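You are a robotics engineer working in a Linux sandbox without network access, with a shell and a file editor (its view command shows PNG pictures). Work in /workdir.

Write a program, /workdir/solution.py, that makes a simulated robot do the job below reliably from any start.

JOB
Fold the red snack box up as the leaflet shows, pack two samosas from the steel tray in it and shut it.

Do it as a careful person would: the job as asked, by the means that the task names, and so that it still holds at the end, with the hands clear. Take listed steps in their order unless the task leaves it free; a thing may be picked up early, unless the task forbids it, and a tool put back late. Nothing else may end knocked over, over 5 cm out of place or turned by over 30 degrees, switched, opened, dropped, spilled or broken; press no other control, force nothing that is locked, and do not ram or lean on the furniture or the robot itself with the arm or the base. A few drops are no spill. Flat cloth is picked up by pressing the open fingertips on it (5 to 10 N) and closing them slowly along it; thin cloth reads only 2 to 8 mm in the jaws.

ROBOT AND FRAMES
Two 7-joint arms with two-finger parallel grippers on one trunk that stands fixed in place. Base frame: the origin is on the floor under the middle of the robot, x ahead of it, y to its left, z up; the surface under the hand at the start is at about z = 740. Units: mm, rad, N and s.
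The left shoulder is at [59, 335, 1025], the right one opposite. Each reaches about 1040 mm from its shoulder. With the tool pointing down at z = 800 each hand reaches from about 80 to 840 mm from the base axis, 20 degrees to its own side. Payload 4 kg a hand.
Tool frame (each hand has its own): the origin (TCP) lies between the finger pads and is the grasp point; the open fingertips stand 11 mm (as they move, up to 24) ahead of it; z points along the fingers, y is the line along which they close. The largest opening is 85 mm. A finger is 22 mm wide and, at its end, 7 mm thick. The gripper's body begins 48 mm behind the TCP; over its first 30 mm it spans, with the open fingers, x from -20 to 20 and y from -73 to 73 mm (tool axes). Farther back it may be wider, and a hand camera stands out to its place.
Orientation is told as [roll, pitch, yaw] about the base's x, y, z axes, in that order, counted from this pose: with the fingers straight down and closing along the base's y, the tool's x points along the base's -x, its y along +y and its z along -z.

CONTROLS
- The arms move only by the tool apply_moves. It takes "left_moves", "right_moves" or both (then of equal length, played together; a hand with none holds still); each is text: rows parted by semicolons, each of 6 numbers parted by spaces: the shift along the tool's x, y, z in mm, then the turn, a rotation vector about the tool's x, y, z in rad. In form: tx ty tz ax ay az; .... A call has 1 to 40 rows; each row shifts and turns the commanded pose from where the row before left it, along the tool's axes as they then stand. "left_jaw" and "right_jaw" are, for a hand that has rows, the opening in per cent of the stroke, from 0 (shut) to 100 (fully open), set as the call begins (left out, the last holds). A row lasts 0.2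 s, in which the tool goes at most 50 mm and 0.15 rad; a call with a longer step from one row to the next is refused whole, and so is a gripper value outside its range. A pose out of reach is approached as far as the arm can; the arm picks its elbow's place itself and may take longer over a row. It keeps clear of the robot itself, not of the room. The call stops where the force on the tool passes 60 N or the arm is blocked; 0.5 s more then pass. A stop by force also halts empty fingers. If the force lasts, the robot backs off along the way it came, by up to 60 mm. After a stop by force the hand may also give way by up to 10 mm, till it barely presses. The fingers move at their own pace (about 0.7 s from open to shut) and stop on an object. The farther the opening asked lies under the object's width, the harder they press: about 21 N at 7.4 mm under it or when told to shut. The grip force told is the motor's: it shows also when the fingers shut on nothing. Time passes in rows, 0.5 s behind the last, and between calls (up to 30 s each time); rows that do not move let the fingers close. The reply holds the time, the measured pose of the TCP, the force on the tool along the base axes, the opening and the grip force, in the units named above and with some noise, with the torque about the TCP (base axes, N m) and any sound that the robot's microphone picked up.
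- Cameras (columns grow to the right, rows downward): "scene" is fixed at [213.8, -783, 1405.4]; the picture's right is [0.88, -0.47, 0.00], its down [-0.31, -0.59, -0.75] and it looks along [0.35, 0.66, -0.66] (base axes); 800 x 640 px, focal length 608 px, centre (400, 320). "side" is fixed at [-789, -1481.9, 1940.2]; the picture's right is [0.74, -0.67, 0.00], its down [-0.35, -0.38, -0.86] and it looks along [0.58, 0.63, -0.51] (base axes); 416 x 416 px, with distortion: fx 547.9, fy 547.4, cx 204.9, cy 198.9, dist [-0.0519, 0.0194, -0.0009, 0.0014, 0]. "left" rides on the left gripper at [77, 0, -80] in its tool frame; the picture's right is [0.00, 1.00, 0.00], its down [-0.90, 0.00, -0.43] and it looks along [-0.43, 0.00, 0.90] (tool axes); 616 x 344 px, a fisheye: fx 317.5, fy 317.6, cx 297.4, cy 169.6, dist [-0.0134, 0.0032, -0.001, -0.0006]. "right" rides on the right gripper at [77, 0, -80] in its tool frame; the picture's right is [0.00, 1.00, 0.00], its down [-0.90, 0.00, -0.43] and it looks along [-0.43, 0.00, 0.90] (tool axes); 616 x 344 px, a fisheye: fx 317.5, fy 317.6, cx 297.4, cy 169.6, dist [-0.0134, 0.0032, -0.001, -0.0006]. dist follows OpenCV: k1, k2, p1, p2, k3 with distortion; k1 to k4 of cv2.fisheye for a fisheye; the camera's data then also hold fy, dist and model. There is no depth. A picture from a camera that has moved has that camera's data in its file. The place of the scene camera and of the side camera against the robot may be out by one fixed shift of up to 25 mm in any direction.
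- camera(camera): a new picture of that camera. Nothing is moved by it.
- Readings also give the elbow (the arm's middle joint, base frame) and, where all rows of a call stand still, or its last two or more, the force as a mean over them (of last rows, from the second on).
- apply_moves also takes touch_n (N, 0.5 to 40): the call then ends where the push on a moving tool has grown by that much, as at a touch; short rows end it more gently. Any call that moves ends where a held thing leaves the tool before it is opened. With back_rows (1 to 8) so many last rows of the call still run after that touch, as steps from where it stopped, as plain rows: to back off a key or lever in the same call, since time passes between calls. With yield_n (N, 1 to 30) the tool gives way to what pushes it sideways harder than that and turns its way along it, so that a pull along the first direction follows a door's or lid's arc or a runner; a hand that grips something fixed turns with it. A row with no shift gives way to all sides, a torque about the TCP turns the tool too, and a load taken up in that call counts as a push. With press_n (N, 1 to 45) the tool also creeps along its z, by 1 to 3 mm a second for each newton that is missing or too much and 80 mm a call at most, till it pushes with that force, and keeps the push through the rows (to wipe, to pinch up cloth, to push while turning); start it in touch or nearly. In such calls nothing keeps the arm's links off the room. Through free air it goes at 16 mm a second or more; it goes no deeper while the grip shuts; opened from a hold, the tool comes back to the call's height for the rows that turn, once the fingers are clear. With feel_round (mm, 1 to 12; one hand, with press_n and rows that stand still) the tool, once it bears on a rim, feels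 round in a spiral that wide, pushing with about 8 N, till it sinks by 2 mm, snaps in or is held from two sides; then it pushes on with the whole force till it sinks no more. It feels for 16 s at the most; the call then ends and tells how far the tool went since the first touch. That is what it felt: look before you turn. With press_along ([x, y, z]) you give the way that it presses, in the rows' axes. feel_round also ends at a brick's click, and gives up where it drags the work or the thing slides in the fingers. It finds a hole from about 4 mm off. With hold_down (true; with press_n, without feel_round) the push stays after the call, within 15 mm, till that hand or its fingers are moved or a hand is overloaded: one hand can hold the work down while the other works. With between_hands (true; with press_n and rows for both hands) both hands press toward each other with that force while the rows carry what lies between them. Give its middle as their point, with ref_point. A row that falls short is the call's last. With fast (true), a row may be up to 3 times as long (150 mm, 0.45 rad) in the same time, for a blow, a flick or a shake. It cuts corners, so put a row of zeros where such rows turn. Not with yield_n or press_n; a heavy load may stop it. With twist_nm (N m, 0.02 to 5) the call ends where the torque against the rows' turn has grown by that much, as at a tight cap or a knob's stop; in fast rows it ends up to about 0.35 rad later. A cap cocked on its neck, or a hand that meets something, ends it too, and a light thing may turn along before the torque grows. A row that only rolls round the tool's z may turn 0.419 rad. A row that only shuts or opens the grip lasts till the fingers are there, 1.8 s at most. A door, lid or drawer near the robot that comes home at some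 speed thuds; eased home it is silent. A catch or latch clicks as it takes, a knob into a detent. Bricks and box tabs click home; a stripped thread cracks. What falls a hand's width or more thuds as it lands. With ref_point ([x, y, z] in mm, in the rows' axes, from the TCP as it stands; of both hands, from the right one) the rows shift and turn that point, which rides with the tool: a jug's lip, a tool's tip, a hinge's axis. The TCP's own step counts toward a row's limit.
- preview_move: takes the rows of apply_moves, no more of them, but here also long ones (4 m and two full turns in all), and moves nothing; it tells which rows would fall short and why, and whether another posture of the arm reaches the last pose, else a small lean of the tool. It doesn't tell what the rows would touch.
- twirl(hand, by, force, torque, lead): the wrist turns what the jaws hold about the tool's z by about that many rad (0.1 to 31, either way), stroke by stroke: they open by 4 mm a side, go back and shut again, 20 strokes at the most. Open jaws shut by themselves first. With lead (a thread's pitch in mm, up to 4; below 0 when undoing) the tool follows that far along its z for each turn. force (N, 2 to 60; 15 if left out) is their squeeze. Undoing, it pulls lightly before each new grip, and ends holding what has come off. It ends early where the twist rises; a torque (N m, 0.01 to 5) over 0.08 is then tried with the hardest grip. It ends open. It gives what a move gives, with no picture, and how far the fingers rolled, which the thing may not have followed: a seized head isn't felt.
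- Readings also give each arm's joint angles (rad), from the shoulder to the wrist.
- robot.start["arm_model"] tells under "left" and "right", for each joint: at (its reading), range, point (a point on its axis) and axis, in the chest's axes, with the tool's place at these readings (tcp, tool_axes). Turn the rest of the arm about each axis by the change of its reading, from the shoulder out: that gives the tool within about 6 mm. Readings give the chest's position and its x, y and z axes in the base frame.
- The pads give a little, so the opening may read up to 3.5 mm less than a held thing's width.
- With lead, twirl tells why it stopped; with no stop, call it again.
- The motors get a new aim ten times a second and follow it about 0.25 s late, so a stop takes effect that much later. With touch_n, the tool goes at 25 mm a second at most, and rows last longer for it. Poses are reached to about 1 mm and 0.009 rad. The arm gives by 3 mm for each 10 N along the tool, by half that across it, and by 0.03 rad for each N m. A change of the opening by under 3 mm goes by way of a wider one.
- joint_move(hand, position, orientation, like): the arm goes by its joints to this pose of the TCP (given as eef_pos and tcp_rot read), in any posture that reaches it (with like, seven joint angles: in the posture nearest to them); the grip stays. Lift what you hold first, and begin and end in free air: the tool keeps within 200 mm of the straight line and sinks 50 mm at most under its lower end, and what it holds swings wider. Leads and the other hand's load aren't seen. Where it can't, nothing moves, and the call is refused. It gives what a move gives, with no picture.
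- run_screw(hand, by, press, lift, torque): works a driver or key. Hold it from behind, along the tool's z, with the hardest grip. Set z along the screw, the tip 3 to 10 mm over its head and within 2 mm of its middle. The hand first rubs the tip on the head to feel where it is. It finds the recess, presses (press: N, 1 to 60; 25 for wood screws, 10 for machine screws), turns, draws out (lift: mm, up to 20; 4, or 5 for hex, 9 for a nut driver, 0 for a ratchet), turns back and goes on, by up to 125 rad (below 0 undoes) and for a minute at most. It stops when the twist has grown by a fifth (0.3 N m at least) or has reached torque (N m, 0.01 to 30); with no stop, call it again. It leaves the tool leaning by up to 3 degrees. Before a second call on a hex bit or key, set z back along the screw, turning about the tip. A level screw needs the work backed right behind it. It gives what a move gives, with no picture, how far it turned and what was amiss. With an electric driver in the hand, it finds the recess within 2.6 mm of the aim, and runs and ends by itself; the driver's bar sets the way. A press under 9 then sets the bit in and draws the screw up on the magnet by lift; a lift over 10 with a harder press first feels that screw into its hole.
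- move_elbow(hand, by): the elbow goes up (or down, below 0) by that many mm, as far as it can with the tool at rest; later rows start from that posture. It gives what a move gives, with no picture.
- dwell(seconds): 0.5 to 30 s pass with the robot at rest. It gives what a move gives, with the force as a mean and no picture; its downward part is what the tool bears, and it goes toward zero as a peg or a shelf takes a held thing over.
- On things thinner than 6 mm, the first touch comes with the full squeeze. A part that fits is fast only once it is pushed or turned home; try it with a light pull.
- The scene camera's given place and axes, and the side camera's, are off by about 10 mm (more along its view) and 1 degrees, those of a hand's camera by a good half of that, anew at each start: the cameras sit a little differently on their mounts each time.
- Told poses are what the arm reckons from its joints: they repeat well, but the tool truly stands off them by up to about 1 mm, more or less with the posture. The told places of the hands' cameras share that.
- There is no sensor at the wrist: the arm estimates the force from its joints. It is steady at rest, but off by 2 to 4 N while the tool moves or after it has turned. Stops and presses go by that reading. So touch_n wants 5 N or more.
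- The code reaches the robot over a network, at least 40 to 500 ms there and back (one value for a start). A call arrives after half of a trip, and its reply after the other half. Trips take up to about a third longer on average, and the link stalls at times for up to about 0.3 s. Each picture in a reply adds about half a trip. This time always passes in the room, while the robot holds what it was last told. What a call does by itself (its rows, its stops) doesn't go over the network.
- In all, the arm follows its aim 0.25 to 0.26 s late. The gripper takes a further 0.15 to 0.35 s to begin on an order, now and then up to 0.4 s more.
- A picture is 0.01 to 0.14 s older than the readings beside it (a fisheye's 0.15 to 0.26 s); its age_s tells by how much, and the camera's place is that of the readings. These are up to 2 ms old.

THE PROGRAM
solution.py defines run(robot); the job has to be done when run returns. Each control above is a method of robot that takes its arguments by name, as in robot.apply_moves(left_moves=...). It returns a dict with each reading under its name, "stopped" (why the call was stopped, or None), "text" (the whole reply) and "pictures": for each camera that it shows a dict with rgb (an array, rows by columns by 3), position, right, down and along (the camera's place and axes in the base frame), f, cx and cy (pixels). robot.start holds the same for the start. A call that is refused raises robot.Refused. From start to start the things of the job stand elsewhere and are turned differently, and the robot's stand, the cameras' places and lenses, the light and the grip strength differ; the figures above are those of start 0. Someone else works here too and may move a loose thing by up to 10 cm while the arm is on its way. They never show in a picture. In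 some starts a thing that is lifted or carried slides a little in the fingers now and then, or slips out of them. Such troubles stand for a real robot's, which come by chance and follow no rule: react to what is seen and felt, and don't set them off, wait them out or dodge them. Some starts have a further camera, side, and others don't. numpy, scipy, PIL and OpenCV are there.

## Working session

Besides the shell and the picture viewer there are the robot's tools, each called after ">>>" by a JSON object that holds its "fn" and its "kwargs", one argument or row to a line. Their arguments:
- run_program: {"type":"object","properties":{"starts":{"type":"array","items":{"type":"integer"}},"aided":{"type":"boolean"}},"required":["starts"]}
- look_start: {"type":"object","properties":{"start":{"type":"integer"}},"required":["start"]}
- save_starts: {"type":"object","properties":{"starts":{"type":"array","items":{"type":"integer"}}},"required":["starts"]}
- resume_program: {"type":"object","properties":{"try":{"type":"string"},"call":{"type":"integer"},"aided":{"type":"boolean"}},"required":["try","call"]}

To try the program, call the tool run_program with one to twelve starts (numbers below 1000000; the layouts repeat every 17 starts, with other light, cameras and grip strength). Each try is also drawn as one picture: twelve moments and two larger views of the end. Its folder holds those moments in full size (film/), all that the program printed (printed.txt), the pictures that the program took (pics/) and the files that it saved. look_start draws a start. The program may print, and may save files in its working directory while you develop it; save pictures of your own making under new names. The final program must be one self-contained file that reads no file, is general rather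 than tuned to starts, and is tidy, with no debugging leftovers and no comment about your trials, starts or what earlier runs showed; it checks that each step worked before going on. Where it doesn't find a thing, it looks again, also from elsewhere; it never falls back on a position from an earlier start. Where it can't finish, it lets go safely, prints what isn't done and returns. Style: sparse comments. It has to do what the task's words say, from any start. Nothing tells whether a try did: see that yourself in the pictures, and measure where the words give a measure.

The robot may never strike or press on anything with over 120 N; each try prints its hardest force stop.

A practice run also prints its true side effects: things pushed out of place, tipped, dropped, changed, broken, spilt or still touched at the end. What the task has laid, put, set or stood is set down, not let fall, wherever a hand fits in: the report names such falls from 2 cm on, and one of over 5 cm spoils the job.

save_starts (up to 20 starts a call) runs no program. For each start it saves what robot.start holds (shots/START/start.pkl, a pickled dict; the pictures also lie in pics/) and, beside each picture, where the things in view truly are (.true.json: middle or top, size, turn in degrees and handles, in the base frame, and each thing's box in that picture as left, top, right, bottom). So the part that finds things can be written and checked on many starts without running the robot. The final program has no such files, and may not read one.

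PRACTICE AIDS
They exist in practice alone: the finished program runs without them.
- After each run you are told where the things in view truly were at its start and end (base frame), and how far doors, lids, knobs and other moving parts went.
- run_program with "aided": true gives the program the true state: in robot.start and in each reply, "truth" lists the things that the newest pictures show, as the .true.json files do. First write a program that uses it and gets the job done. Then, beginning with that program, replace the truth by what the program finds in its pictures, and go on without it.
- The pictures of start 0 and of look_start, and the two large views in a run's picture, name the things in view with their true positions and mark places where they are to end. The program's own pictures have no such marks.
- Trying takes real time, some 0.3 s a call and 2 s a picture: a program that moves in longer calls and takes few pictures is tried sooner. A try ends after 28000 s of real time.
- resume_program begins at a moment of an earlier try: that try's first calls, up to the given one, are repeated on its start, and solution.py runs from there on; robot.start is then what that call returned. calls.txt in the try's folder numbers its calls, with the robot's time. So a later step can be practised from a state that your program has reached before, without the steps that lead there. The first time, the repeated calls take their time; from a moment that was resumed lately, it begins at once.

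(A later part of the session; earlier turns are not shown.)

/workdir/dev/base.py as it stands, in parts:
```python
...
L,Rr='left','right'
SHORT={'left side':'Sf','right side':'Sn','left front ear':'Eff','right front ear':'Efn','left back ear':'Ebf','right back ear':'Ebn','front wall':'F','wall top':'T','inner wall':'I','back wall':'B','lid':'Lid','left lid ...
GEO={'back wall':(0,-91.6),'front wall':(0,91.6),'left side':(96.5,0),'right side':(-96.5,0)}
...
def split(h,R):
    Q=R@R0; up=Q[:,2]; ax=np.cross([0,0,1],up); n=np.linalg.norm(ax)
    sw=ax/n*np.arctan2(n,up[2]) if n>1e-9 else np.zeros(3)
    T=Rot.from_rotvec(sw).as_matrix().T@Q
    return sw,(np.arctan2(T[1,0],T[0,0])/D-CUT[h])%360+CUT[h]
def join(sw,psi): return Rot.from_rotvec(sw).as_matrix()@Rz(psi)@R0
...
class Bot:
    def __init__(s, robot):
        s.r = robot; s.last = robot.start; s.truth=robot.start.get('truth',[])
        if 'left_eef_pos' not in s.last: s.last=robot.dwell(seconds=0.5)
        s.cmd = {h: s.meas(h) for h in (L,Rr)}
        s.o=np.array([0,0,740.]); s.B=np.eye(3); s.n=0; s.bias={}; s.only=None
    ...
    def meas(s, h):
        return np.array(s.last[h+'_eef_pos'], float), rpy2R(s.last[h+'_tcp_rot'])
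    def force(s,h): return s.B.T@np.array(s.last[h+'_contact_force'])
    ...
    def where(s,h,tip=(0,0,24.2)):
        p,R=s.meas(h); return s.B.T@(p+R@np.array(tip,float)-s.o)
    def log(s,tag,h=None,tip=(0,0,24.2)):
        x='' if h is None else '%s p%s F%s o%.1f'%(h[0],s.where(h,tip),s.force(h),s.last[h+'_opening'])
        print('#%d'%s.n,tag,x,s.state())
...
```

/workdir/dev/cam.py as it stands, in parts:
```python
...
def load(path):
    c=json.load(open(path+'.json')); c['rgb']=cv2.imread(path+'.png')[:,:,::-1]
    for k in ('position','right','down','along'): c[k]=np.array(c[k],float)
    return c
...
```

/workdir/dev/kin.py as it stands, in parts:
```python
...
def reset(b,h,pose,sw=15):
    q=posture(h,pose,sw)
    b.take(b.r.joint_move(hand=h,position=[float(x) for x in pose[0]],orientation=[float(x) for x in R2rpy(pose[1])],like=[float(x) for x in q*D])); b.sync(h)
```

View /workdir/pics/s.png

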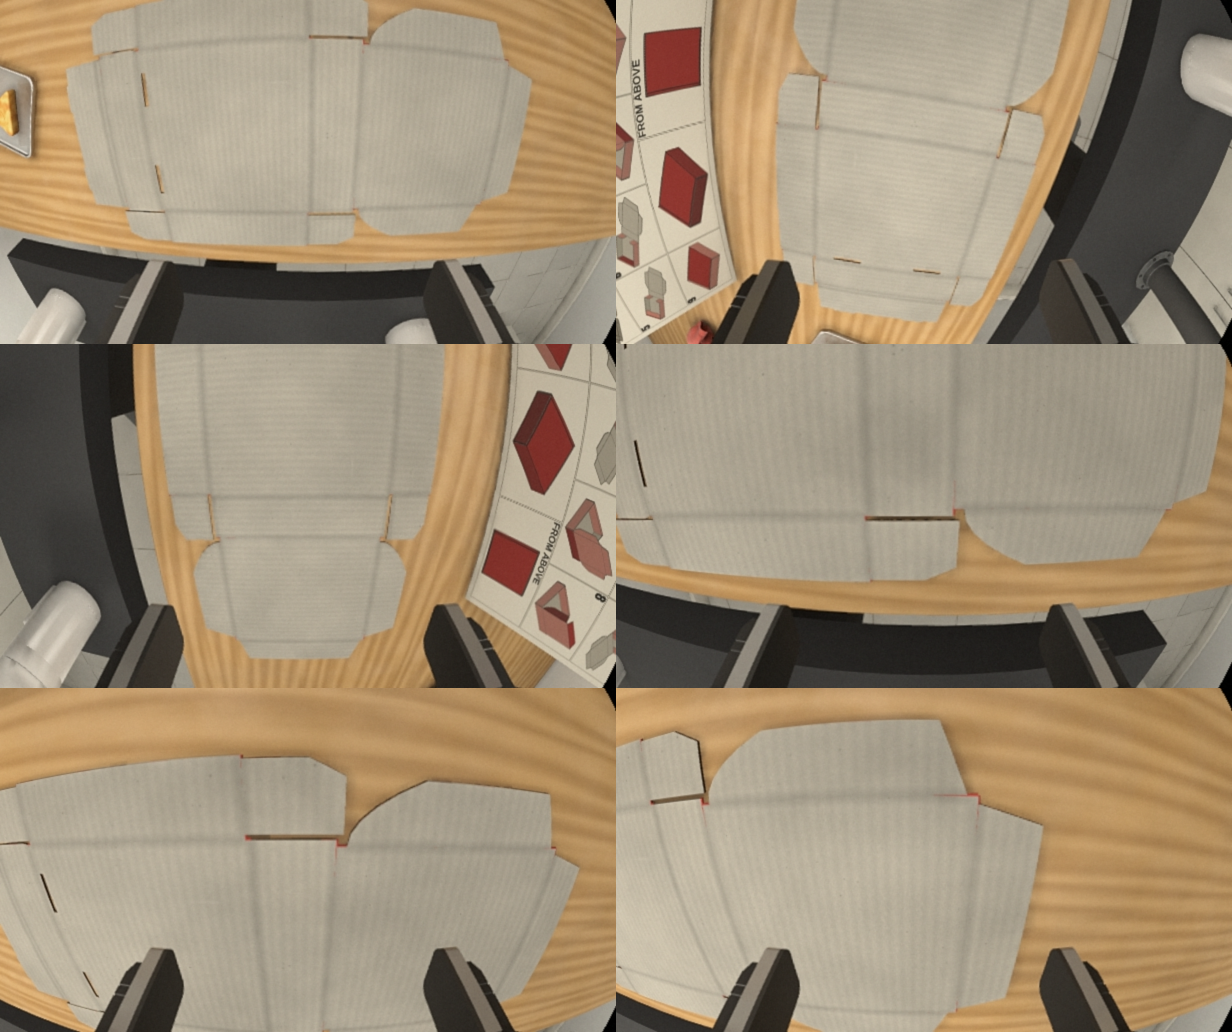

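```bash
cd /workdir; mkdir -p src; cat > src/a_head.py <<'E'
"""Fold the snack box as its leaflet shows, pack two samosas and shut the lid.

Box frame: origin in the middle of the base, u across the box (away from the robot),
v towards the front wall, h up from the table. Lengths in mm, angles in degrees.
"""
import cv2
import numpy as np
from scipy.spatial.transform import Rotation

LEFT, RIGHT = 'left', 'right'
HANDS = (LEFT, RIGHT)
TABLE = 740.0
DEG = np.pi / 180
DOWN = np.diag([-1.0, 1.0, -1.0])


class Failed(Exception):
    """A step could not be done."""


def rot(axis, angle):
    x, y, z = axis
    k = np.array([[0, -z, y], [z, 0, -x], [-y, x, 0]])
    return np.eye(3) + np.sin(angle * DEG) * k + (1 - np.cos(angle * DEG)) * k @ k


def rx(angle):
    return rot((1, 0, 0), angle)


def ry(angle):
    return rot((0, 1, 0), angle)


def rz(angle):
    return rot((0, 0, 1), angle)


def unit(angle):
    return np.array([np.cos(angle * DEG), np.sin(angle * DEG)])


def normed(v):
    return v / (np.linalg.norm(v, axis=-1, keepdims=True) + 1e-12)


def dot(a, b):
    return (a * b).sum(-1)


E
cat > src/b_model.py <<'E'
# ---------------------------------------------------------------- the box

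CARD = 3.0
WALL = 49.0
SIDE_U, EAR_V, END_V, WING_U, LID = 96.5, 88.3, 91.6, 92.1, 172.6
TOP = 6.8


def strip(v0, w0, v1, w1):
    return [(-w0, v0), (w0, v0), (w1, v1), (-w1, v1)]


def blank():
    """Panels as name: (parent, a point of the crease, its axis, outline in the flat blank)."""
    front, back = END_V + WALL, -END_V - WALL
    panels = {
        'base': (None, (0, 0), (0, 0), strip(-END_V, SIDE_U, END_V, SIDE_U)),
        'front': ('base', (0, END_V), (1, 0), strip(END_V, 96.5, front, 96.5)),
        'top': ('front', (0, front), (1, 0), strip(front, 93, front + TOP, 93)),
        'inner': ('top', (0, front + TOP), (1, 0), strip(front + TOP, 93, 196, 93)),
        'back': ('base', (0, -END_V), (-1, 0), strip(-END_V, 96.5, back, 96.5)),
        'lid': ('back', (0, back), (-1, 0), strip(back, WING_U, back - LID, WING_U)),
        'flap': ('lid', (0, back - LID), (-1, 0), strip(back - LID, 87, -354, 77)),
    }
    side = [(SIDE_U, -EAR_V), (145.3, -EAR_V), (145.3, EAR_V), (SIDE_U, EAR_V)]
    wing = [(WING_U + d, back - s) for s, d in
            ((5, 0), (8, 9), (15, 20), (26, 29), (49, 41), (148, 41), (165, 0))]
    for s in (1, -1):
        panels['side', s] = ('base', (s * SIDE_U, 0), (0, -s), np.multiply(side, (s, 1)))
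        panels['wing', s] = ('lid', (s * WING_U, 0), (0, -s), np.multiply(wing, (s, 1)))
        for e, end in ((1, 148), (-1, 143)):
            ear = [(99.5, EAR_V), (144, EAR_V), (144, end - 19), (133, end), (99.5, end)]
            panels['ear', s, e] = (('side', s), (0, e * EAR_V), (e, 0), np.multiply(ear, (s, e)))
    return panels


class Panel:
    def __init__(self, parent, point, axis, outline):
        self.parent = parent
        self.point, self.axis = np.r_[point, 0.0], np.r_[axis, 0.0]
        corners = np.array(outline, float)
        edges = np.roll(corners, -1, 0) - corners
        out = normed(edges[:, ::-1] * (1, -1))
        self.out = out * np.sign(dot(corners - corners.mean(0), out))[:, None]
        self.reach = dot(corners, self.out)
        marks = []
        for corner, edge, out in zip(corners, edges, self.out):
            n = max(1, int(np.linalg.norm(edge) / 6))
            marks += [np.r_[corner + edge * (k + 0.5) / n, normed(edge), out] for k in range(n)]
        self.marks = np.array(marks)


PANELS = {name: Panel(*spec) for name, spec in blank().items()}
NAMES = list(PANELS)
STATE = ['x', 'y', 'turn'] + NAMES[1:]
CARRIES = np.eye(len(NAMES), dtype=bool)
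for child, name in enumerate(NAMES[1:], 1):
    CARRIES[:, child] |= CARRIES[:, NAMES.index(PANELS[name].parent)]
WOOD, GREY, RED = 0, 1, 2


class Box:
    """Place of the base and the angle of every crease."""

    def __init__(self, values):
        self.values = np.array(values, float)
        self.origin = np.r_[self.values[:2], TABLE]
        self.axes = rz(self.values[2])
        frames = {'base': (self.axes, self.origin + (0, 0, CARD / 2))}
        for name in NAMES[1:]:
            panel = PANELS[name]
            R, t = frames[panel.parent]
            Q = R @ rot(panel.axis, self[name])
            frames[name] = Q, t + (R - Q) @ panel.point
        self.frames = frames

    def __getitem__(self, key):
        return self.values[STATE.index(key)]

    def changed(self, changes):
        values = self.values.copy()
        for key, value in changes.items():
            values[STATE.index(key)] = value
        return Box(values)

    def world(self, point):
        return self.origin + np.asarray(point, float) @ self.axes.T

    def local(self, point):
        return (np.asarray(point, float) - self.origin) @ self.axes

    def cast(self, eye, points):
        """Colour and panel that the rays from eye through points meet first."""
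        depth = np.full(len(points), np.inf)
        colour, owner = np.full(len(points), WOOD), np.full(len(points), -1)
        for k, (name, panel) in enumerate(PANELS.items()):
            R, t = self.frames[name]
            o, d = (eye - t) @ R, (points - eye) @ R
            face = np.sign(o[2]) * CARD / 2
            for w, tone in ((face, GREY if face > 0 else RED), (-face, WOOD)):
                s = (w - o[2]) / (d[:, 2] + 1e-9)
                hit = ((o[:2] + s[:, None] * d[:, :2]) @ panel.out.T < panel.reach + 0.01).all(1)
                hit &= (s > 0) & (s < depth)
                depth[hit], colour[hit], owner[hit] = s[hit], tone, k
        return colour, owner

    def outline(self, eye, pixel):
        """Points on the borders of grey or red faces that show against another colour."""
        parts = []
        for k, (name, panel) in enumerate(PANELS.items()):
            R, t = self.frames[name]
            face = np.sign((eye - t) @ R[:, 2]) * CARD / 2
            m = panel.marks
            parts.append(np.c_[m[:, :2] @ R[:, :2].T + t + face * R[:, 2], m[:, 2:4] @ R[:, :2].T,
                               m[:, 4:] @ R[:, :2].T, np.tile((k, GREY if face > 0 else RED), (len(m), 1))])
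        m = np.vstack(parts)
        points, owner, colour = m[:, :3], m[:, 9].astype(int), m[:, 10].astype(int)
        across = normed(np.cross(points - eye, m[:, 3:6]))
        across *= (np.sign(dot(across, m[:, 6:9])) * np.linalg.norm(points - eye, axis=1) * pixel)[:, None]
        keep = np.arange(len(points))
        for k in (-1, 4.5, 1.5, -3.5):
            seen, first = self.cast(eye, points[keep] + k * across[keep])
            same = seen == colour[keep]
            keep = keep[same & (first == owner[keep]) if k == -1 else same == (k < 0)]
        return points[keep], across[keep], owner[keep], colour[keep]


E
cat > src/c_vision.py <<'E'
# ---------------------------------------------------------------- seeing

SHOULDER = {LEFT: np.array([60.0, 330, 1025]), RIGHT: np.array([60.0, -330, 1025])}


def tool_pose(reading, hand):
    R = Rotation.from_euler('xyz', reading[hand + '_tcp_rot']).as_matrix() @ DOWN
    return np.array(reading[hand + '_eef_pos'], float), R


def tip_length(opening):
    return float(np.interp(opening, (15, 30, 45, 60, 75, 85), (24.2, 23.4, 21.7, 18.9, 14.7, 11)))


def arm_capsules(reading, camera):
    """The robot's arms and hands as (end, end, radius), without the camera that looks."""
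    capsules = []
    for hand in HANDS:
        p, R = tool_pose(reading, hand)
        half = reading[hand + '_opening'] / 2
        tip = tip_length(2 * half)
        parts = []
        for s in (1, -1):
            parts += [((0, s * (half + 4), tip - 7), (0, s * (half + 8), tip - 42), 15),
                      ((0, s * (half + 14), tip - 50), (0, s * 40, -75), 24)]
        if hand != camera:
            parts += [((0, 0, -85), (0, 0, -310), 52), ((75, 0, -95), (-45, 0, -115), 42)]
            elbow = np.array(reading[hand + '_elbow'], float)
            capsules += [(p - 310 * R[:, 2], elbow, 58), (elbow, SHOULDER[hand], 62)]
        capsules += [(p + R @ a, p + R @ b, r) for a, b, r in parts]
    return capsules


class View:
    """One picture. A mount is the camera's true shift and turn in its own axes."""

    def __init__(self, camera, picture, reading):
        self.camera, self.picture = camera, picture
        self.told = np.array([picture[k] for k in ('right', 'down', 'along')], float).T
        self.pixel = 1 / picture['f']
        self.capsules = arm_capsules(reading, camera)
        r, g, b = cv2.split(np.log(cv2.GaussianBlur(picture['rgb'].astype(np.float32), (0, 0), 0.7) + 8))
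        self.warmth, self.redness, self.yellowness = r - b, r - g, g - b
        self.maps = {GREY: np.clip((0.7 - self.warmth) / 0.6, 0, 1.5),
                     RED: np.clip((self.redness - 0.25) / 0.7, 0, 1.2)}
        self.mount(np.zeros(6))

    def mount(self, mount):
        self.eye = np.array(self.picture['position'], float) + self.told @ mount[:3]
        self.axes = self.told @ Rotation.from_rotvec(mount[3:] * DEG).as_matrix()
        return self

    def project(self, points):
        c = self.picture
        x, y, z = np.moveaxis((points - self.eye) @ self.axes, -1, 0)
        if c.get('model') == 'fisheye':
            r = np.hypot(x, y) + 1e-9
            t = np.arctan2(r, z)
            scale = t * np.polyval(np.r_[c['dist'][3::-1], 1], t * t) / r
            a, b = x * scale, y * scale
            ahead = t < 1.05
        else:
            a, b = x / np.maximum(z, 1), y / np.maximum(z, 1)
            ahead = (z > 1) & (a * a + b * b < 1.5)
            if 'dist' in c:
                k1, k2, p1, p2, k3 = c['dist']
                r2 = a * a + b * b
                scale = np.polyval((k3, k2, k1, 1), r2)
                a, b = (a * scale + 2 * p1 * a * b + p2 * (r2 + 2 * a * a),
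                        b * scale + 2 * p2 * a * b + p1 * (r2 + 2 * b * b))
        col, row = c['cx'] + c['f'] * a, c['cy'] + c.get('fy', c['f']) * b
        return np.where(ahead, col, -9).astype(np.float32), row.astype(np.float32)

    def sample(self, image, points):
        """Values of image at a two-dimensional array of points; nan outside the picture."""
        return cv2.remap(image, *self.project(points), cv2.INTER_LINEAR, borderValue=np.nan)

    def hidden(self, points):
        rays = points - self.eye
        length = np.linalg.norm(rays, axis=-1)
        rays = rays / length[..., None]
        hidden = np.zeros(length.shape, bool)
        for a, b, radius in self.capsules:
            a, e = a - self.eye, b - a
            ra, re = rays @ a, rays @ e
            k = np.clip((ra * re - a @ e) / (e @ e - re * re + 1e-6), 0, 1)
            along = ra + k * re
            gap = a @ a + 2 * k * (a @ e) + k * k * (e @ e) - along ** 2
            hidden |= (gap < radius ** 2) & (along > 0) & (along < length + radius)
        return hidden

    def edges(self, box, span):
        """Expected border points and how many pixels off each is found; nan where it is not."""
        points, across, owner, colour = box.outline(self.eye, self.pixel)
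        steps = np.arange(-span - 3, span + 4)
        lines = points[:, None] + steps[:, None] * across[:, None]
        profile = np.zeros(lines.shape[:2], np.float32)
        for tone in (GREY, RED):
            if (colour == tone).any():
                profile[colour == tone] = self.sample(self.maps[tone], lines[colour == tone])
        keep = np.isfinite(profile[:, span:span + 7]).all(1) & ~self.hidden(points)
        points, across, owner, p = points[keep], across[keep], owner[keep], profile[keep]
        inside = (p[:, :-6] + p[:, 1:-5] + p[:, 2:-4]) / 3
        outside = (p[:, 4:-2] + p[:, 5:-1] + p[:, 6:]) / 3
        drop = np.nan_to_num(np.where(inside > 0.5, inside - outside, 0))
        best = np.argmax(np.minimum(drop, 0.6) + 0.3 * drop - 0.2 * (steps[3:-3] / span) ** 2, 1)
        rows = np.arange(len(p))[:, None]
        window = best[:, None] + np.arange(7)
        fall = np.maximum(-np.diff(np.nan_to_num(p[rows, window]), axis=1), 0) ** 2
        offset = steps[best + 3] + fall @ np.arange(-2.5, 3) / (fall.sum(1) + 1e-9)
        found = drop[rows[:, 0], best] > 0.3
        found &= ~self.hidden(points + offset[:, None] * across)
        return points, across, owner, np.where(found, offset, np.nan)


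class Fit:
    """Moves the box model, and with calibrate the camera mounts, onto the borders seen."""

    def __init__(self, views, box, spread, mounts, calibrate=False, spans=(20, 12, 8, 5, 4, 4)):
        cameras = sorted({v.camera for v in views}) if calibrate else []
        self.mounts = dict(mounts)
        start = np.r_[box.values, np.ravel([mounts[c] for c in cameras])]
        loose = [(6, 6, 6, 0.7, 0.7, 0.7) if c in HANDS else (20, 20, 25, 1.5, 1.5, 1.5) for c in cameras]
        prior = 1 / np.r_[spread, np.ravel(loose)] ** 2
        x, n = start.copy(), len(STATE)
        for span in spans:
            J, error, weight, owners = self.measure(views, Box(x[:n]), span, cameras)
            found = np.isfinite(error)
            J, e, step = J[found], error[found], np.zeros(len(x))
            for scale in np.geomspace(span / 2, max(span / 8, 0.8), 4):
                w = weight[found] / (1 + ((e - J @ step) / scale) ** 2) ** 2
                H = J.T @ (J * w[:, None]) + np.diag(prior)
                step = np.linalg.solve(H, J.T @ (w * e) + prior * (start - x))
            x += step
            for k, c in enumerate(cameras):
                self.mounts[c] = x[n + 6 * k:n + 6 * k + 6]
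        self.box = Box(x[:n])
        self.sigma = dict(zip(STATE, np.sqrt(np.diag(np.linalg.inv(H)))))
        agree = np.zeros(len(error), bool)
        agree[found] = np.abs(e - J @ step) < 2
        self.expected = np.bincount(owners, minlength=len(NAMES))
        self.agreeing = np.bincount(owners, agree, minlength=len(NAMES))

    def measure(self, views, box, span, cameras):
        creases = [(R @ PANELS[k].axis, t + R @ PANELS[k].point) for k, (R, t) in box.frames.items()]
        axes, pivots = np.array(creases).transpose(1, 0, 2)
        axes[0], pivots[0] = (0, 0, 1), box.origin
        parts = []
        for view in views:
            points, across, owner, offset = view.mount(self.mounts[view.camera]).edges(box, span)
            grad = across / dot(across, across)[:, None]
            turns = dot(np.cross(points[:, None] - pivots, grad[:, None]), axes) * DEG * CARRIES.T[owner]
            own = -np.c_[grad @ view.axes, np.cross(points - view.eye, grad) @ view.axes * DEG]
            J = np.hstack([grad[:, :2], turns] + [own * (c == view.camera) for c in cameras])
            parts.append((J, offset, np.full(len(J), 0.25), owner))
        return [np.concatenate(part) for part in zip(*parts)]

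    def support(self, *names):
        """Share of the expected border that was seen, and how many points that is."""
        pick = [NAMES.index(name) for name in names] or slice(None)
        agreeing = self.agreeing[pick].sum()
        return agreeing / max(self.expected[pick].sum(), 1), agreeing

    def score(self):
        return self.agreeing.sum() - 0.5 * self.expected.sum()


def table_grid(centre, half, cell):
    x, y = np.meshgrid(*[np.arange(c - r, c + r + 1, cell) for c, r in zip(centre, half)])
    return np.stack([x, y, np.full(x.shape, TABLE + CARD)], -1)


def search_box(views, box, half, turns, cell=6):
    """The best few places of the box, as it is folded, within half of where it is thought to be."""
    reach = np.array((420, 420))
    area = table_grid(box.origin[:2], reach + half, cell)
    patch = table_grid(box.origin[:2], reach, cell)
    kernel = np.ones((7, 7), np.uint8)
    images = []
    for view in views:
        shown = ~view.hidden(area)
        grey, red = (np.minimum(view.sample(view.maps[tone], area), 1) for tone in (GREY, RED))
        wood = 1 - np.maximum(grey, red)
        images.append([np.nan_to_num(m - 0.5) * shown.astype(np.float32) for m in (wood, grey, red)])
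    places = []
    for turn in turns:
        turned, total = box.changed({'turn': turn}), 0
        for view, maps in zip(views, images):
            colour, owner = (a.reshape(patch.shape[:2]) for a in turned.cast(view.eye, patch.reshape(-1, 3)))
            body = (owner >= 0).astype(np.uint8)
            masks = (2.0 * (cv2.dilate(body, kernel) - body), colour == GREY, colour == RED)
            total += sum(cv2.matchTemplate(m, k.astype(np.float32), cv2.TM_CCORR) for m, k in zip(maps, masks))
        row, col = np.unravel_index(total.argmax(), total.shape)
        x, y = box.origin[:2] - half + cell * np.array((col, row))
        places.append((total.max(), turned.changed({'x': x, 'y': y})))
    return [place for _, place in sorted(places, key=lambda p: -p[0])[:3]]


E
cat > dev/vt.py <<'E'
import sys,pickle,time,json,glob
src=''.join(open(f).read() for f in sorted(glob.glob('/workdir/src/[abc]_*.py')))
exec(src)
np.set_printoptions(precision=2,suppress=True,linewidth=200)
TN={'left side':('side',1),'right side':('side',-1),'left front ear':('ear',1,1),'right front ear':('ear',-1,1),'left back ear':('ear',1,-1),'right back ear':('ear',-1,-1),'front wall':'front','wall top':'top','inner wall':'inner','back wall':'back','lid':'lid','left lid wing':('wing',1),'right lid wing':('wing',-1),'lid flap':'flap'}
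def flat(x,y,t): return Box(np.r_[x,y,t,np.zeros(14)])
def draw(view,box,span=6,sc=2):
    im=cv2.resize(view.picture['rgb'][:,:,::-1],None,fx=sc,fy=sc,interpolation=cv2.INTER_CUBIC)
    P,A,own,off=view.edges(box,span); c,r=view.project(P)
    for x,y,o in zip(c,r,off):
        col=(0,0,0) if np.isnan(o) else (0,255,0) if abs(o)<1 else (0,255,255) if abs(o)<2 else (255,0,255)
        cv2.circle(im,(int((x+.5)*sc*16-8),int((y+.5)*sc*16-8)),20,col,-1,cv2.LINE_AA,4)
    return im
def sheet(ims,cols,name='s'):
    H=max(i.shape[0] for i in ims); W=max(i.shape[1] for i in ims)
    ims=[cv2.copyMakeBorder(i,0,H-i.shape[0],0,W-i.shape[1],0) for i in ims]
    while len(ims)%cols: ims.append(ims[0]*0)
    cv2.imwrite('/workdir/pics/%s.png'%name,np.vstack([np.hstack(ims[i:i+cols]) for i in range(0,len(ims),cols)]))
POSES=np.load('/workdir/dev/poses.npy')
Z={c:np.zeros(6) for c in ('left','right','scene','side')}
E
cat > /tmp/p.py <<'E'
exec(open('/workdir/dev/vt.py').read())
for s in (14,7):
    d=pickle.load(open('/workdir/runs/054_start%d/data.pkl'%s,'rb'))
    V=[View(x['cam'],x['pic'],x['last']) for x in d if x['cam']=='right' and x['tag']=='view']
    sp=np.r_[30,30,5,np.full(14,0.01)]
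    for sub in ([0,1,2],[0,1,2,3,4,5],[3,4,5]):
        t=time.time(); f=Fit([V[i] for i in sub],flat(*(POSES[s]+(5,-5,1))),sp,Z,True,(20,12,8,5,4,4,4,4))
        print(s,sub,f.box.values[:3]-POSES[s],f.mounts['right'],f.support(),[round(f.sigma[k],2) for k in STATE[:3]],time.time()-t)
    f=Fit(V,flat(*(POSES[s]+(5,-5,1))),sp,Z,True,(20,12,8,5,4,4,4,4))
    if s==14: sheet([draw(v,f.box,sc=1.5) for v in V],2)
E
python3 /tmp/p.py
```

```text
14 [0, 1, 2] [ 0.85 -1.03 -0.02] [-2.66 -7.09 18.3   0.06  0.06 -0.03] (np.float64(0.9917627677100495), np.float64(602.0)) [np.float64(0.95), np.float64(0.32), np.float64(0.65)] 0.18152117729187012
14 [0, 1, 2, 3, 4, 5] [ 0.89 -0.71 -0.02] [-1.75 -7.63 18.11  0.01 -0.07 -0.02] (np.float64(0.9881539980256664), np.float64(1001.0)) [np.float64(0.23), np.float64(0.25), np.float64(0.08)] 0.35562872886657715
14 [3, 4, 5] [ 1.67 -2.29 -0.02] [-0.19 -8.62 17.8  -0.09 -0.03  0.01] (np.float64(0.9704433497536946), np.float64(394.0)) [np.float64(5.9), np.float64(5.9), np.float64(0.1)] 0.1720592975616455
7 [0, 1, 2] [-1.95 -1.38 -0.1 ] [ 2.23 -0.49 10.96 -0.06  0.55  0.27] (np.float64(0.9614711033274956), np.float64(549.0)) [np.float64(0.82), np.float64(0.61), np.float64(0.66)] 0.1711742877960205
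7 [0, 1, 2, 3, 4, 5] [-1.93 -0.91  0.15] [ 2.37 -0.31 10.58 -0.    0.58  0.07] (np.float64(0.9421052631578948), np.float64(895.0)) [np.float64(0.24), np.float64(0.27), np.float64(0.08)] 0.3371415138244629
7 [3, 4, 5] [ 3.17 -0.24  0.17] [ 0.06 -4.33  8.6  -0.05  0.57  0.04] (np.float64(0.9395465994962217), np.float64(373.0)) [np.float64(5.91), np.float64(5.9), np.float64(0.1)] 0.17198419570922852
```

View /workdir/pics/s.png

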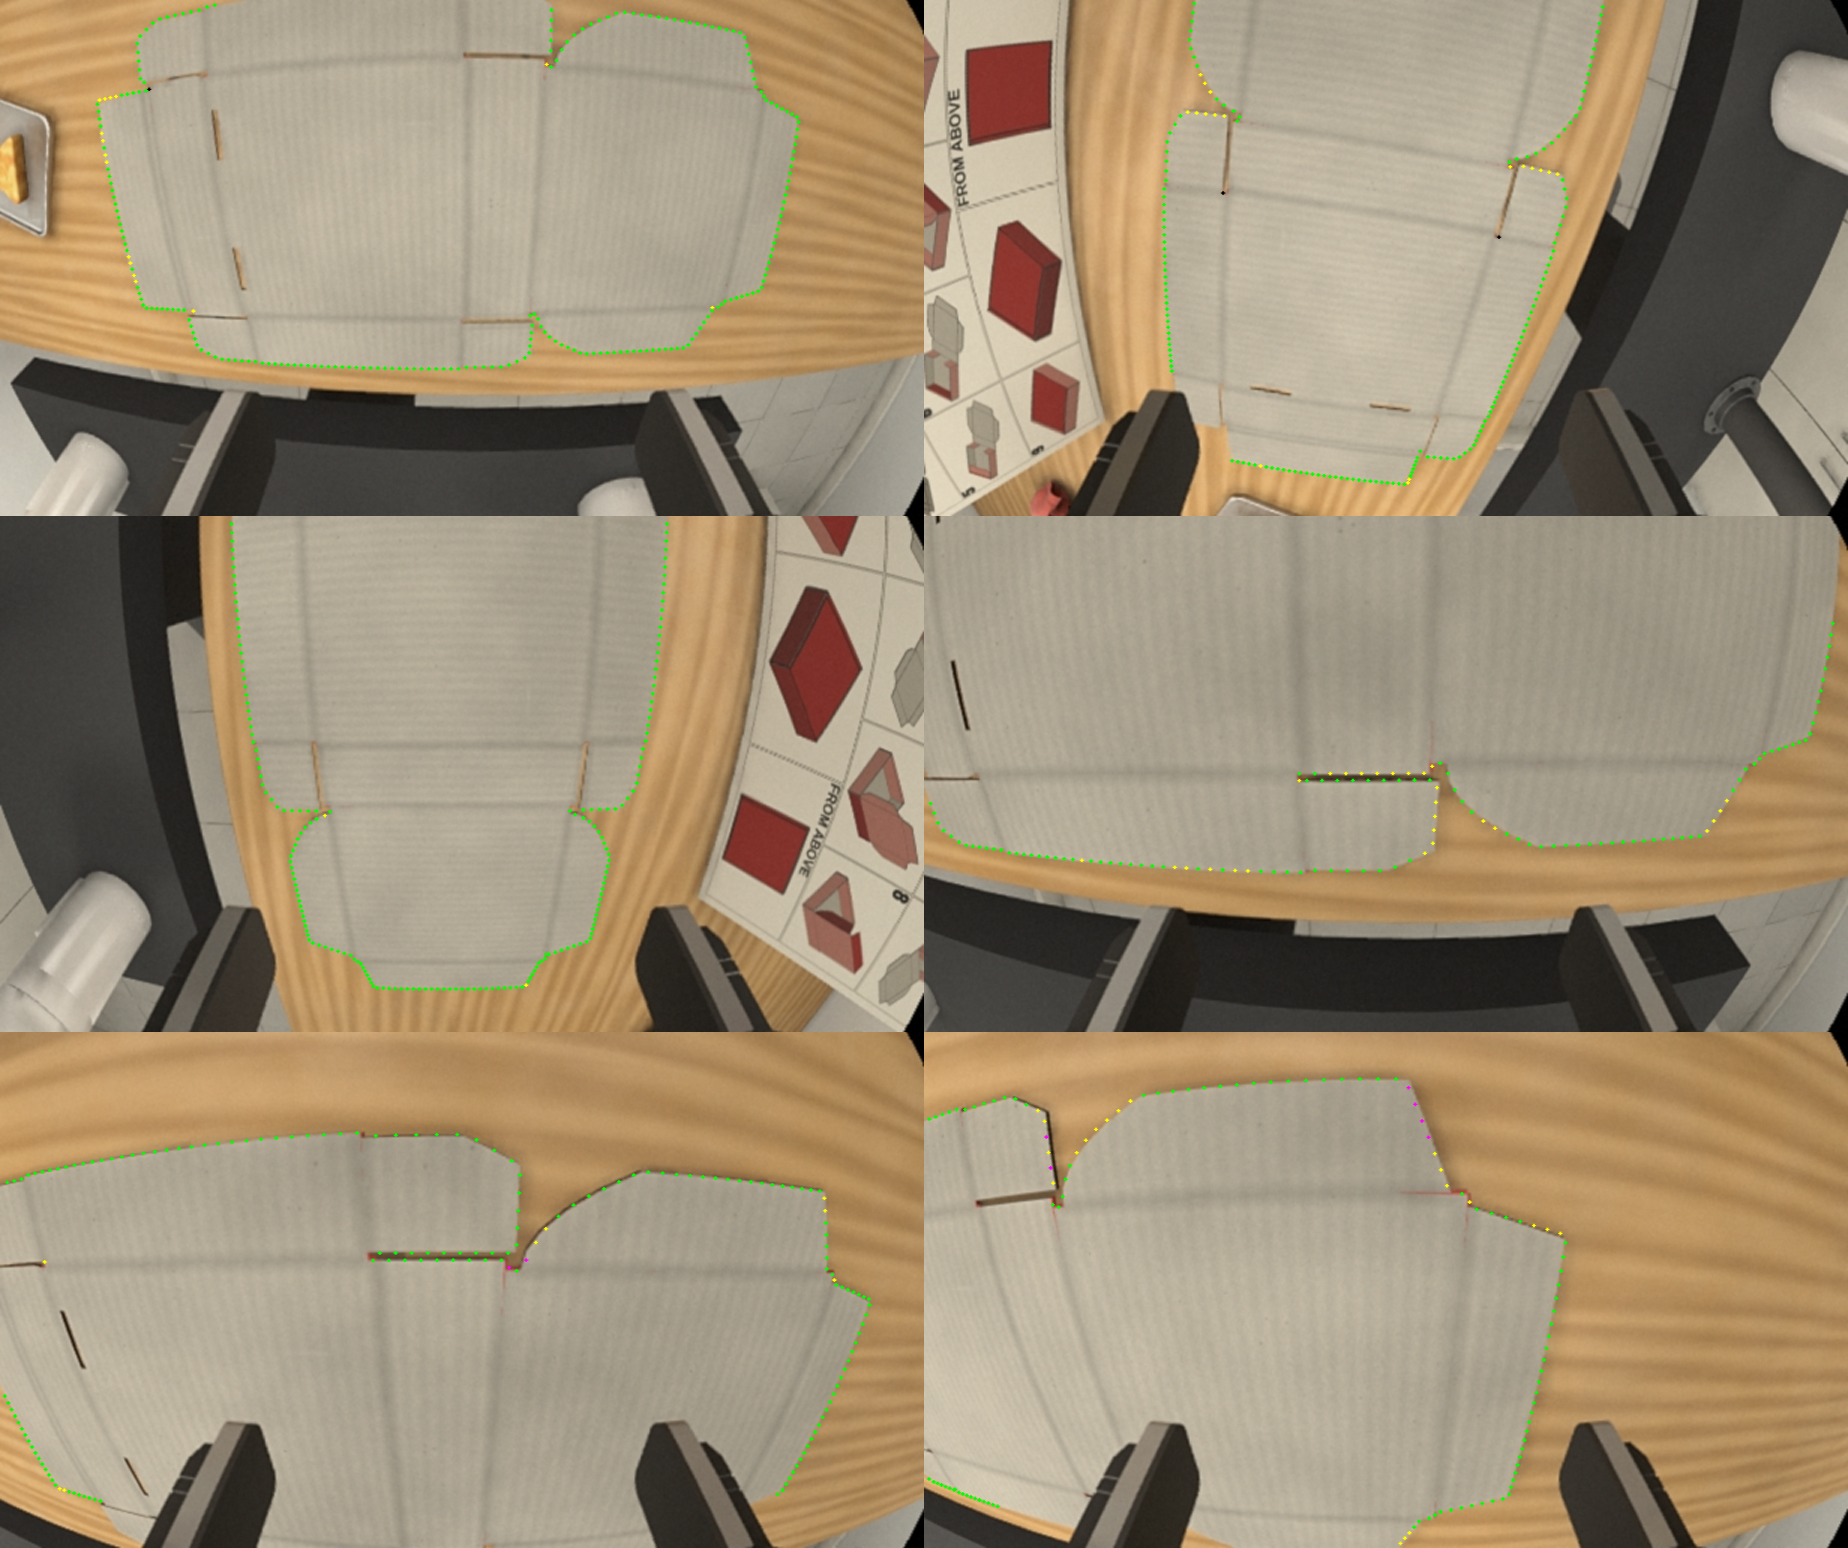

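```bash
cd /workdir; sed -i 's/(6, 6, 6, 0.7, 0.7, 0.7) if c in HANDS else (20, 20, 25, 1.5, 1.5, 1.5)/(6, 6, 15, 0.7, 0.7, 0.7) if c in HANDS else (20, 20, 30, 1.5, 1.5, 1.5)/' src/c_vision.py
cat >> dev/vt.py <<'E'
def edge_res(pairs,minn=6):
    acc={}
    for v,box in pairs:
        P,A,own,off=v.edges(box,4)
        for p,a,k,o in zip(P,A,own,off):
            if np.isnan(o): continue
            nm=NAMES[k]; R,t=box.frames[nm]; q=(p-t)@R; pn=PANELS[nm]; e=np.argmax(pn.out@q[:2]-pn.reach)
            n=R[:,:2]@pn.out[e]; c=n@normed(a)
            if c>0.5: acc.setdefault((nm,int(e),'g' if q[2]>0 else 'r'),[]).append((o*np.linalg.norm(a)/c,*q[:2]))
    for k in sorted(acc,key=str):
        a=np.array(acc[k])
        if len(a)>=minn: print(k,len(a),'%.1f (%.1f)'%(np.median(a[:,0]),a[:,0].std()),a[:,1:].mean(0).round(),end=' | ')
    print()
E
cat > /tmp/p.py <<'E'
exec(open('/workdir/dev/vt.py').read())
pairs=[]
for s in (14,7):
    d=pickle.load(open('/workdir/runs/054_start%d/data.pkl'%s,'rb'))
    V=[View(x['cam'],x['pic'],x['last']) for x in d if x['cam']=='right' and x['tag']=='view']
    sp=np.r_[30,30,5,np.full(14,0.01)]
    f=Fit(V,flat(*(POSES[s]+(5,-5,1))),sp,Z,True,(20,12,8,5,4,4,4,4))
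    print(s,f.box.values[:3]-POSES[s],f.mounts['right'])
    pairs+=[(v,f.box) for v in V]
edge_res(pairs)
E
python3 /tmp/p.py
```

```text
14 [ 0.9  -0.7  -0.03] [-1.73 -7.63 18.16  0.   -0.07 -0.02]
7 [-1.94 -0.91  0.14] [ 2.37 -0.29 10.61 -0.    0.58  0.07]
('back', 1, 'g') 15 0.5 (0.1) [  96. -115.] | ('back', 2, 'g') 15 -1.2 (0.9) [   6. -141.] | ('back', 3, 'g') 8 0.8 (0.1) [ -96. -116.] | ('flap', 1, 'g') 56 -0.4 (0.6) [  82. -334.] | ('flap', 2, 'g') 212 -0.3 (0.5) [  -2. -354.] | ('flap', 3, 'g') 56 -0.5 (0.5) [ -82. -334.] | ('inner', 1, 'g') 23 -0.3 (1.0) [ 93. 171.] | ('inner', 2, 'g') 124 -0.6 (1.7) [  0. 196.] | ('inner', 3, 'g') 40 -1.1 (1.1) [-93. 172.] | ('lid', 1, 'g') 19 -0.2 (0.4) [  92. -222.] | ('lid', 2, 'g') 16 -0.9 (0.6) [  -0. -313.] | ('lid', 3, 'g') 19 -0.2 (0.9) [ -92. -231.] | (('ear', -1, -1), 1, 'g') 40 -0.2 (0.3) [-144. -106.] | (('ear', -1, -1), 2, 'g') 24 0.3 (0.6) [-138. -134.] | (('ear', -1, -1), 3, 'g') 42 0.9 (0.7) [-116. -143.] | (('ear', -1, -1), 4, 'g') 9 0.0 (0.0) [-100. -116.] | (('ear', -1, 1), 1, 'g') 40 -0.7 (1.4) [-144.  109.] | (('ear', -1, 1), 2, 'g') 16 0.3 (0.7) [-138.  139.] | (('ear', -1, 1), 3, 'g') 26 1.0 (0.4) [-118.  148.] | (('ear', 1, -1), 1, 'g') 40 -0.4 (0.2) [ 144. -106.] | (('ear', 1, -1), 2, 'g') 24 0.3 (0.5) [ 138. -134.] | (('ear', 1, -1), 3, 'g') 50 0.6 (1.0) [ 116. -143.] | (('ear', 1, -1), 4, 'g') 18 -0.0 (0.1) [  99. -116.] | (('ear', 1, 1), 1, 'g') 19 -0.4 (0.4) [144. 106.] | (('ear', 1, 1), 3, 'g') 9 0.8 (0.3) [115. 148.] | (('side', -1), 1, 'g') 231 0.3 (0.4) [-145.    0.] | (('side', 1), 1, 'g') 177 0.2 (0.3) [145.  -8.] | (('wing', -1), 0, 'g') 9 0.2 (0.6) [ -97. -147.] | (('wing', -1), 1, 'g') 17 0.3 (0.6) [-106. -152.] | (('wing', -1), 2, 'g') 17 -0.7 (0.4) [-117. -161.] | (('wing', -1), 3, 'g')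 36 -0.3 (0.5) [-127. -178.] | (('wing', -1), 4, 'g') 110 0.3 (0.6) [-133. -231.] | (('wing', -1), 5, 'g') 42 1.1 (0.5) [-109. -299.] | (('wing', 1), 0, 'g') 10 0.7 (0.9) [  97. -147.] | (('wing', 1), 1, 'g') 20 0.2 (0.8) [ 107. -152.] | (('wing', 1), 2, 'g') 20 -0.4 (0.7) [ 117. -161.] | (('wing', 1), 3, 'g') 40 -0.3 (0.6) [ 127. -178.] | (('wing', 1), 4, 'g') 126 0.1 (0.3) [ 133. -235.] | (('wing', 1), 5, 'g') 56 1.0 (0.6) [ 113. -297.] | 
```

```bash
cd /workdir; for r in 040 041 042 047 048 049 050; do echo "== $r"; sed -n '/^def main/,$p' runs/${r}_start14/solution.py; done; cat runs/040_start14/printed.txt | cut -c1-170 | head -40
```

```text
== 040
def main(robot):
    b=Bot(robot); b.frame(411.4,-45.6,1.8)
    b.cam('scene'); b.unwind()
    sides_and_ears(b); b.only='Sf Sn Eff Efn F T I'; fold_front(b); lock_front(b); b.cam('scene'); b.frame(*b.true_frame()); b.only='Ebf Ebn B Lid Wf Wn Tk'
    fold_back(b)
    b.cam('scene')
== 041
def main(robot):
    b=Bot(robot); b.frame(413,-45.6,2.0); b.cam('scene'); b.frame(*b.true_frame()); b.bias[Rr]=(0,0)
    b.only='Sf Sn Eff Efn F T I'; fold_front(b); lock_front(b); b.cam('scene')
== 042
def main(robot):
    b=Bot(robot); b.frame(413,-45.6,2.0); b.cam('scene'); b.frame(*b.true_frame()); b.only='Ebf Ebn B Lid Wf Wn Tk'
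    fold_back(b)
    b.cam('scene')
== 047
def main(robot):
    b=Bot(robot); b.frame(413,-45.6,2.0); b.cam('scene'); b.frame(*b.true_frame()); b.only='B Lid Wf Wn Tk'
    b.mv(Rr,[b.pose((0,-300,150),ori(110,0,-20)),b.pose((60,-300,330),ori(180,0,-14))])
    reset(b,Rr,b.pose((60,-300,330),ori(180,0,-14)))
    b.release(L,40); b.mv(L,[b.pose((0,-55,30),ori(180,0,20)),b.pose((0,-55,14),ori(180,0,20))]); b.hold(L,42,(0,6)); b.sync(Rr)
    b.cam('scene'); b.frame(*b.true_frame()); b.log('hold',L)
    roll_wing(b,1,44.3,31.9); b.cam('scene'); b.frame(*b.true_frame())
    roll_wing(b,-1,44.3,31.9,g1=12); b.cam('scene'); b.frame(*b.true_frame()); b.log('hold',L)
    pinch_wing(b,-1,44.3,31); b.cam('scene'); b.frame(*b.true_frame())
    pinch_wing(b,1,44.3,31); b.cam('scene'); b.log('hold',L)
== 048
def main(robot):
    b=Bot(robot); b.frame(413,-45.6,2.0); b.cam('scene'); b.frame(*b.true_frame()); b.only='B Lid Wf Wn Tk'
    pinch_wing(b,-1,44.3,32); b.cam('scene'); b.frame(*b.true_frame())
    pinch_wing(b,1,44.3,32); b.cam('scene'); b.log('hold',L)
== 049
def main(robot):
    b=Bot(robot); b.frame(413,-45.6,2.0); b.cam('scene'); b.frame(*b.true_frame()); b.only='B Lid Wf Wn Tk'
    pinch_wing(b,-1,44.3,32); b.cam('scene'); b.frame(*b.true_frame())
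    pinch_wing(b,1,44.3,31); b.cam('scene'); b.frame(*b.true_frame())
    b.release(L,40); RL=ori(180,-10,35); b.mv(L,[b.pose((0,25,30),RL),b.pose((0,25,14),RL)]); b.hold(L,25,(0,4)); b.sync(Rr)
    b.cam('scene'); b.frame(*b.true_frame()); b.log('hold',L)
    roll_flap(b,44.3,29); b.cam('scene','left'); b.log('end',Rr)
== 050
def main(robot):
    b=Bot(robot); b.frame(413,-45.6,2.0); b.cam('scene'); b.frame(*b.true_frame()); b.only='B Lid Wf Wn Tk'
    b.release(L,80); b.cam('scene'); b.frame(*b.true_frame()); b.log('start')
    lower_lid(b,38,29)
#7 press r p[-144.8    5.4   -0.1] F[-16.6   0.5   6.9] o85.8  | box -0.0 -0.2 0.2 z0 t0
#8 lift r p[-130.6    4.3   33. ] F[-11.5  -1.1   3.5] o85.8 Sn=43 | box 1.0 -0.6 0.5 z0 t0
#11 over r p[-65.9 -29.9  26.6] F[-4.7 -3.3 11.5] o85.8 Sn=139 Efn=-7.2 Ebn=-7.2 | box 1.0 -0.6 0.5 z0 t0
#12 over r p[-64.9 -29.8  25.5] F[-3.9 -2.4 10.3] o85.8 Sn=141.4 Efn=-14.3 Ebn=-14.3 | box 1.0 -0.6 0.5 z0 t0
#15 up  Sn=82.6 Efn=-0.6 Ebn=-0.7 | box 1.0 -0.6 0.5 z0 t0
#20 press r p[144.1   5.2   2.4] F[18.3  1.8 -1.5] o85.8 Sf=3.4 Sn=82.6 Efn=-0.6 Ebn=-0.7 | box 0.0 0.0 0.0 z0 t0
#21 lift r p[128.3   4.7  35.8] F[14.3 -1.6  2.7] o85.8 Sf=47 Sn=82.6 Efn=-0.6 Ebn=-0.7 | box -0.0 -0.2 -0.2 z0 t0
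#24 over r p[ 68.2 -29.6  27.7] F[10.6 -3.7  5.1] o85.0 Sf=136.3 Sn=82.6 Eff=-2.9 Efn=-0.6 Ebf=-2.9 Ebn=-0.7 | box -0.0 -0.2 -0.2 z0 t0
#25 over r p[ 67.2 -29.7  26.9] F[ 9.9 -2.6  5.8] o85.0 Sf=138.2 Sn=82.6 Eff=-7.5 Efn=-0.6 Ebf=-7.5 Ebn=-0.6 | box -0.0 -0.2 -0.2 z0 t0
#28 up  Sf=80.7 Sn=82.6 Eff=-0.7 Efn=-0.6 Ebf=-0.8 Ebn=-0.6 | box -0.0 -0.2 -0.2 z0 t0
#34 ear r p[ 70.4 -57.2  10.4] F[ 1.8 -2.7 -0.2] o0.0 Sf=76.4 Sn=82.6 Eff=-0.7 Efn=-0.6 Ebf=155.1 Ebn=-0.6 | box 0.2 -0.2 0.0 z0 t0
#35 ear r p[ 70.2 -57.2  10.6] F[ 2.7 -1.7 -0.5] o0.0 Sf=75.7 Sn=82.6 Eff=-0.7 Efn=-0.6 Ebf=154.5 Ebn=-0.6 | box 0.2 -0.2 0.0 z0 t0
#36   off  Sf=75.7 Sn=82.6 Eff=-0.7 Efn=-0.6 Ebf=90 Ebn=-0.6 | box 0.2 -0.2 0.0 z0 t0
#38 ear r p[-68.5 -57.4   9.6] F[5.1 0.3 0.9] o0.0 Sf=75.7 Sn=80.3 Eff=-0.7 Efn=-0.6 Ebf=90 Ebn=154.6 | box 0.2 -0.2 0.0 z0 t0
#39 ear r p[-68.6 -57.5   9.8] F[5.1 0.2 1. ] o0.0 Sf=75.7 Sn=79.7 Eff=-0.7 Efn=-0.6 Ebf=89.9 Ebn=154.5 | box 0.6 -0.2 -0.1 z0 t0
#40   off  Sf=75.7 Sn=79.6 Eff=-0.7 Efn=-0.6 Ebf=89.9 Ebn=90.1 | box 0.6 -0.4 0.0 z0 t0
#47 ear l p[61.3 68.1  9.6] F[-0.4  1.6 -0.3] o0.0 Sf=80.4 Sn=79.6 Eff=137.3 Efn=-0.6 Ebf=89.9 Ebn=90.1 | box 0.0 0.0 0.0 z0 t0
#48 ear l p[62.1 68.1 10. ] F[-0.5  0.9 -0.6] o0.0 Sf=79.4 Sn=79.6 Eff=137.6 Efn=-0.6 Ebf=89.9 Ebn=90.1 | box 0.4 -0.0 0.1 z0 t0
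#49   off  Sf=79 Sn=79.6 Eff=79.9 Efn=-0.6 Ebf=89.9 Ebn=90.1 | box 0.4 -0.0 0.1 z0 t0
#51 ear l p[-60.2  70.    9.5] F[1.2 1.8 0.1] o0.0 Sf=79 Sn=83.3 Eff=79.9 Efn=134.6 Ebf=89.9 Ebn=90.1 | box 0.4 -0.0 0.1 z0 t0
#52 ear l p[-60.3  70.    9.3] F[ 1.5  1.5 -0.1] o0.0 Sf=79 Sn=83.2 Eff=79.9 Efn=134.8 Ebf=89.9 Ebn=90.1 | box 0.4 0.2 0.1 z0 t0
#53   off  Sf=79 Sn=82.2 Eff=79.9 Efn=78.3 Ebf=89.9 Ebn=90.1 | box 0.4 0.2 0.1 z0 t0
#60 lift l p[  0.7 170.2  45.2] F[0.3 8.1 4.9] o0.0 Sf=79 Sn=82.2 Eff=79.9 Efn=78.3 T=40.9 I=19 | box 0.4 -0.0 0.1 z0 t0
#62 push l p[ 0.9 91.7 50.3] F[-0.7  3.6  8.7] o0.0 Sf=77.3 Sn=78.8 Eff=92.9 Efn=92.5 F=90.3 T=19.7 I=7.5 | box 0.6 -0.0 0.1 z0 t0
#66 rolled l p[ 1.4 51.8 38.6] F[ 0.1 -8.1 16.3] o0.0 Sf=90.3 Sn=90.3 Eff=88.8 Efn=88.8 F=74.8 T=38.9 I=85.1 | box 0.6 0.4 0.3 z0 t0
#67 off l p[ -0.3 159.9 130.7] F[ 0.8 -0.2 -0.7] o0.0 Sf=81.1 Sn=82.9 Eff=79.9 Efn=79.2 F=43.1 T=39.3 I=48.1 | box 0.6 0.4 0.3 z0 t0
#69 up l p[ 1.6 59.2 58.8] F[ 0.6  3.8 -1.5] o85.0 Sf=78.2 Sn=79.1 Eff=89.6 Efn=87.6 F=81.9 T=37.4 I=47.2 | box 0.6 0.4 0.3 z0 t0
   >> stopped in row 3 (left hand): the held thing left the tool; the commanded pose is now the measured one
#74 ABORT l[ 1.6 74.5 36.8] F[-0.4  2.1  1.8] r[  0.5 -48.    2.7] F[-2.  -1.2 33.6] Sf=83.4 Sn=83.4 Eff=89 Efn=89 F=86.4 T=45.5 I=70.2 | box 0.8 0.4 0.4 z0 t0
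```

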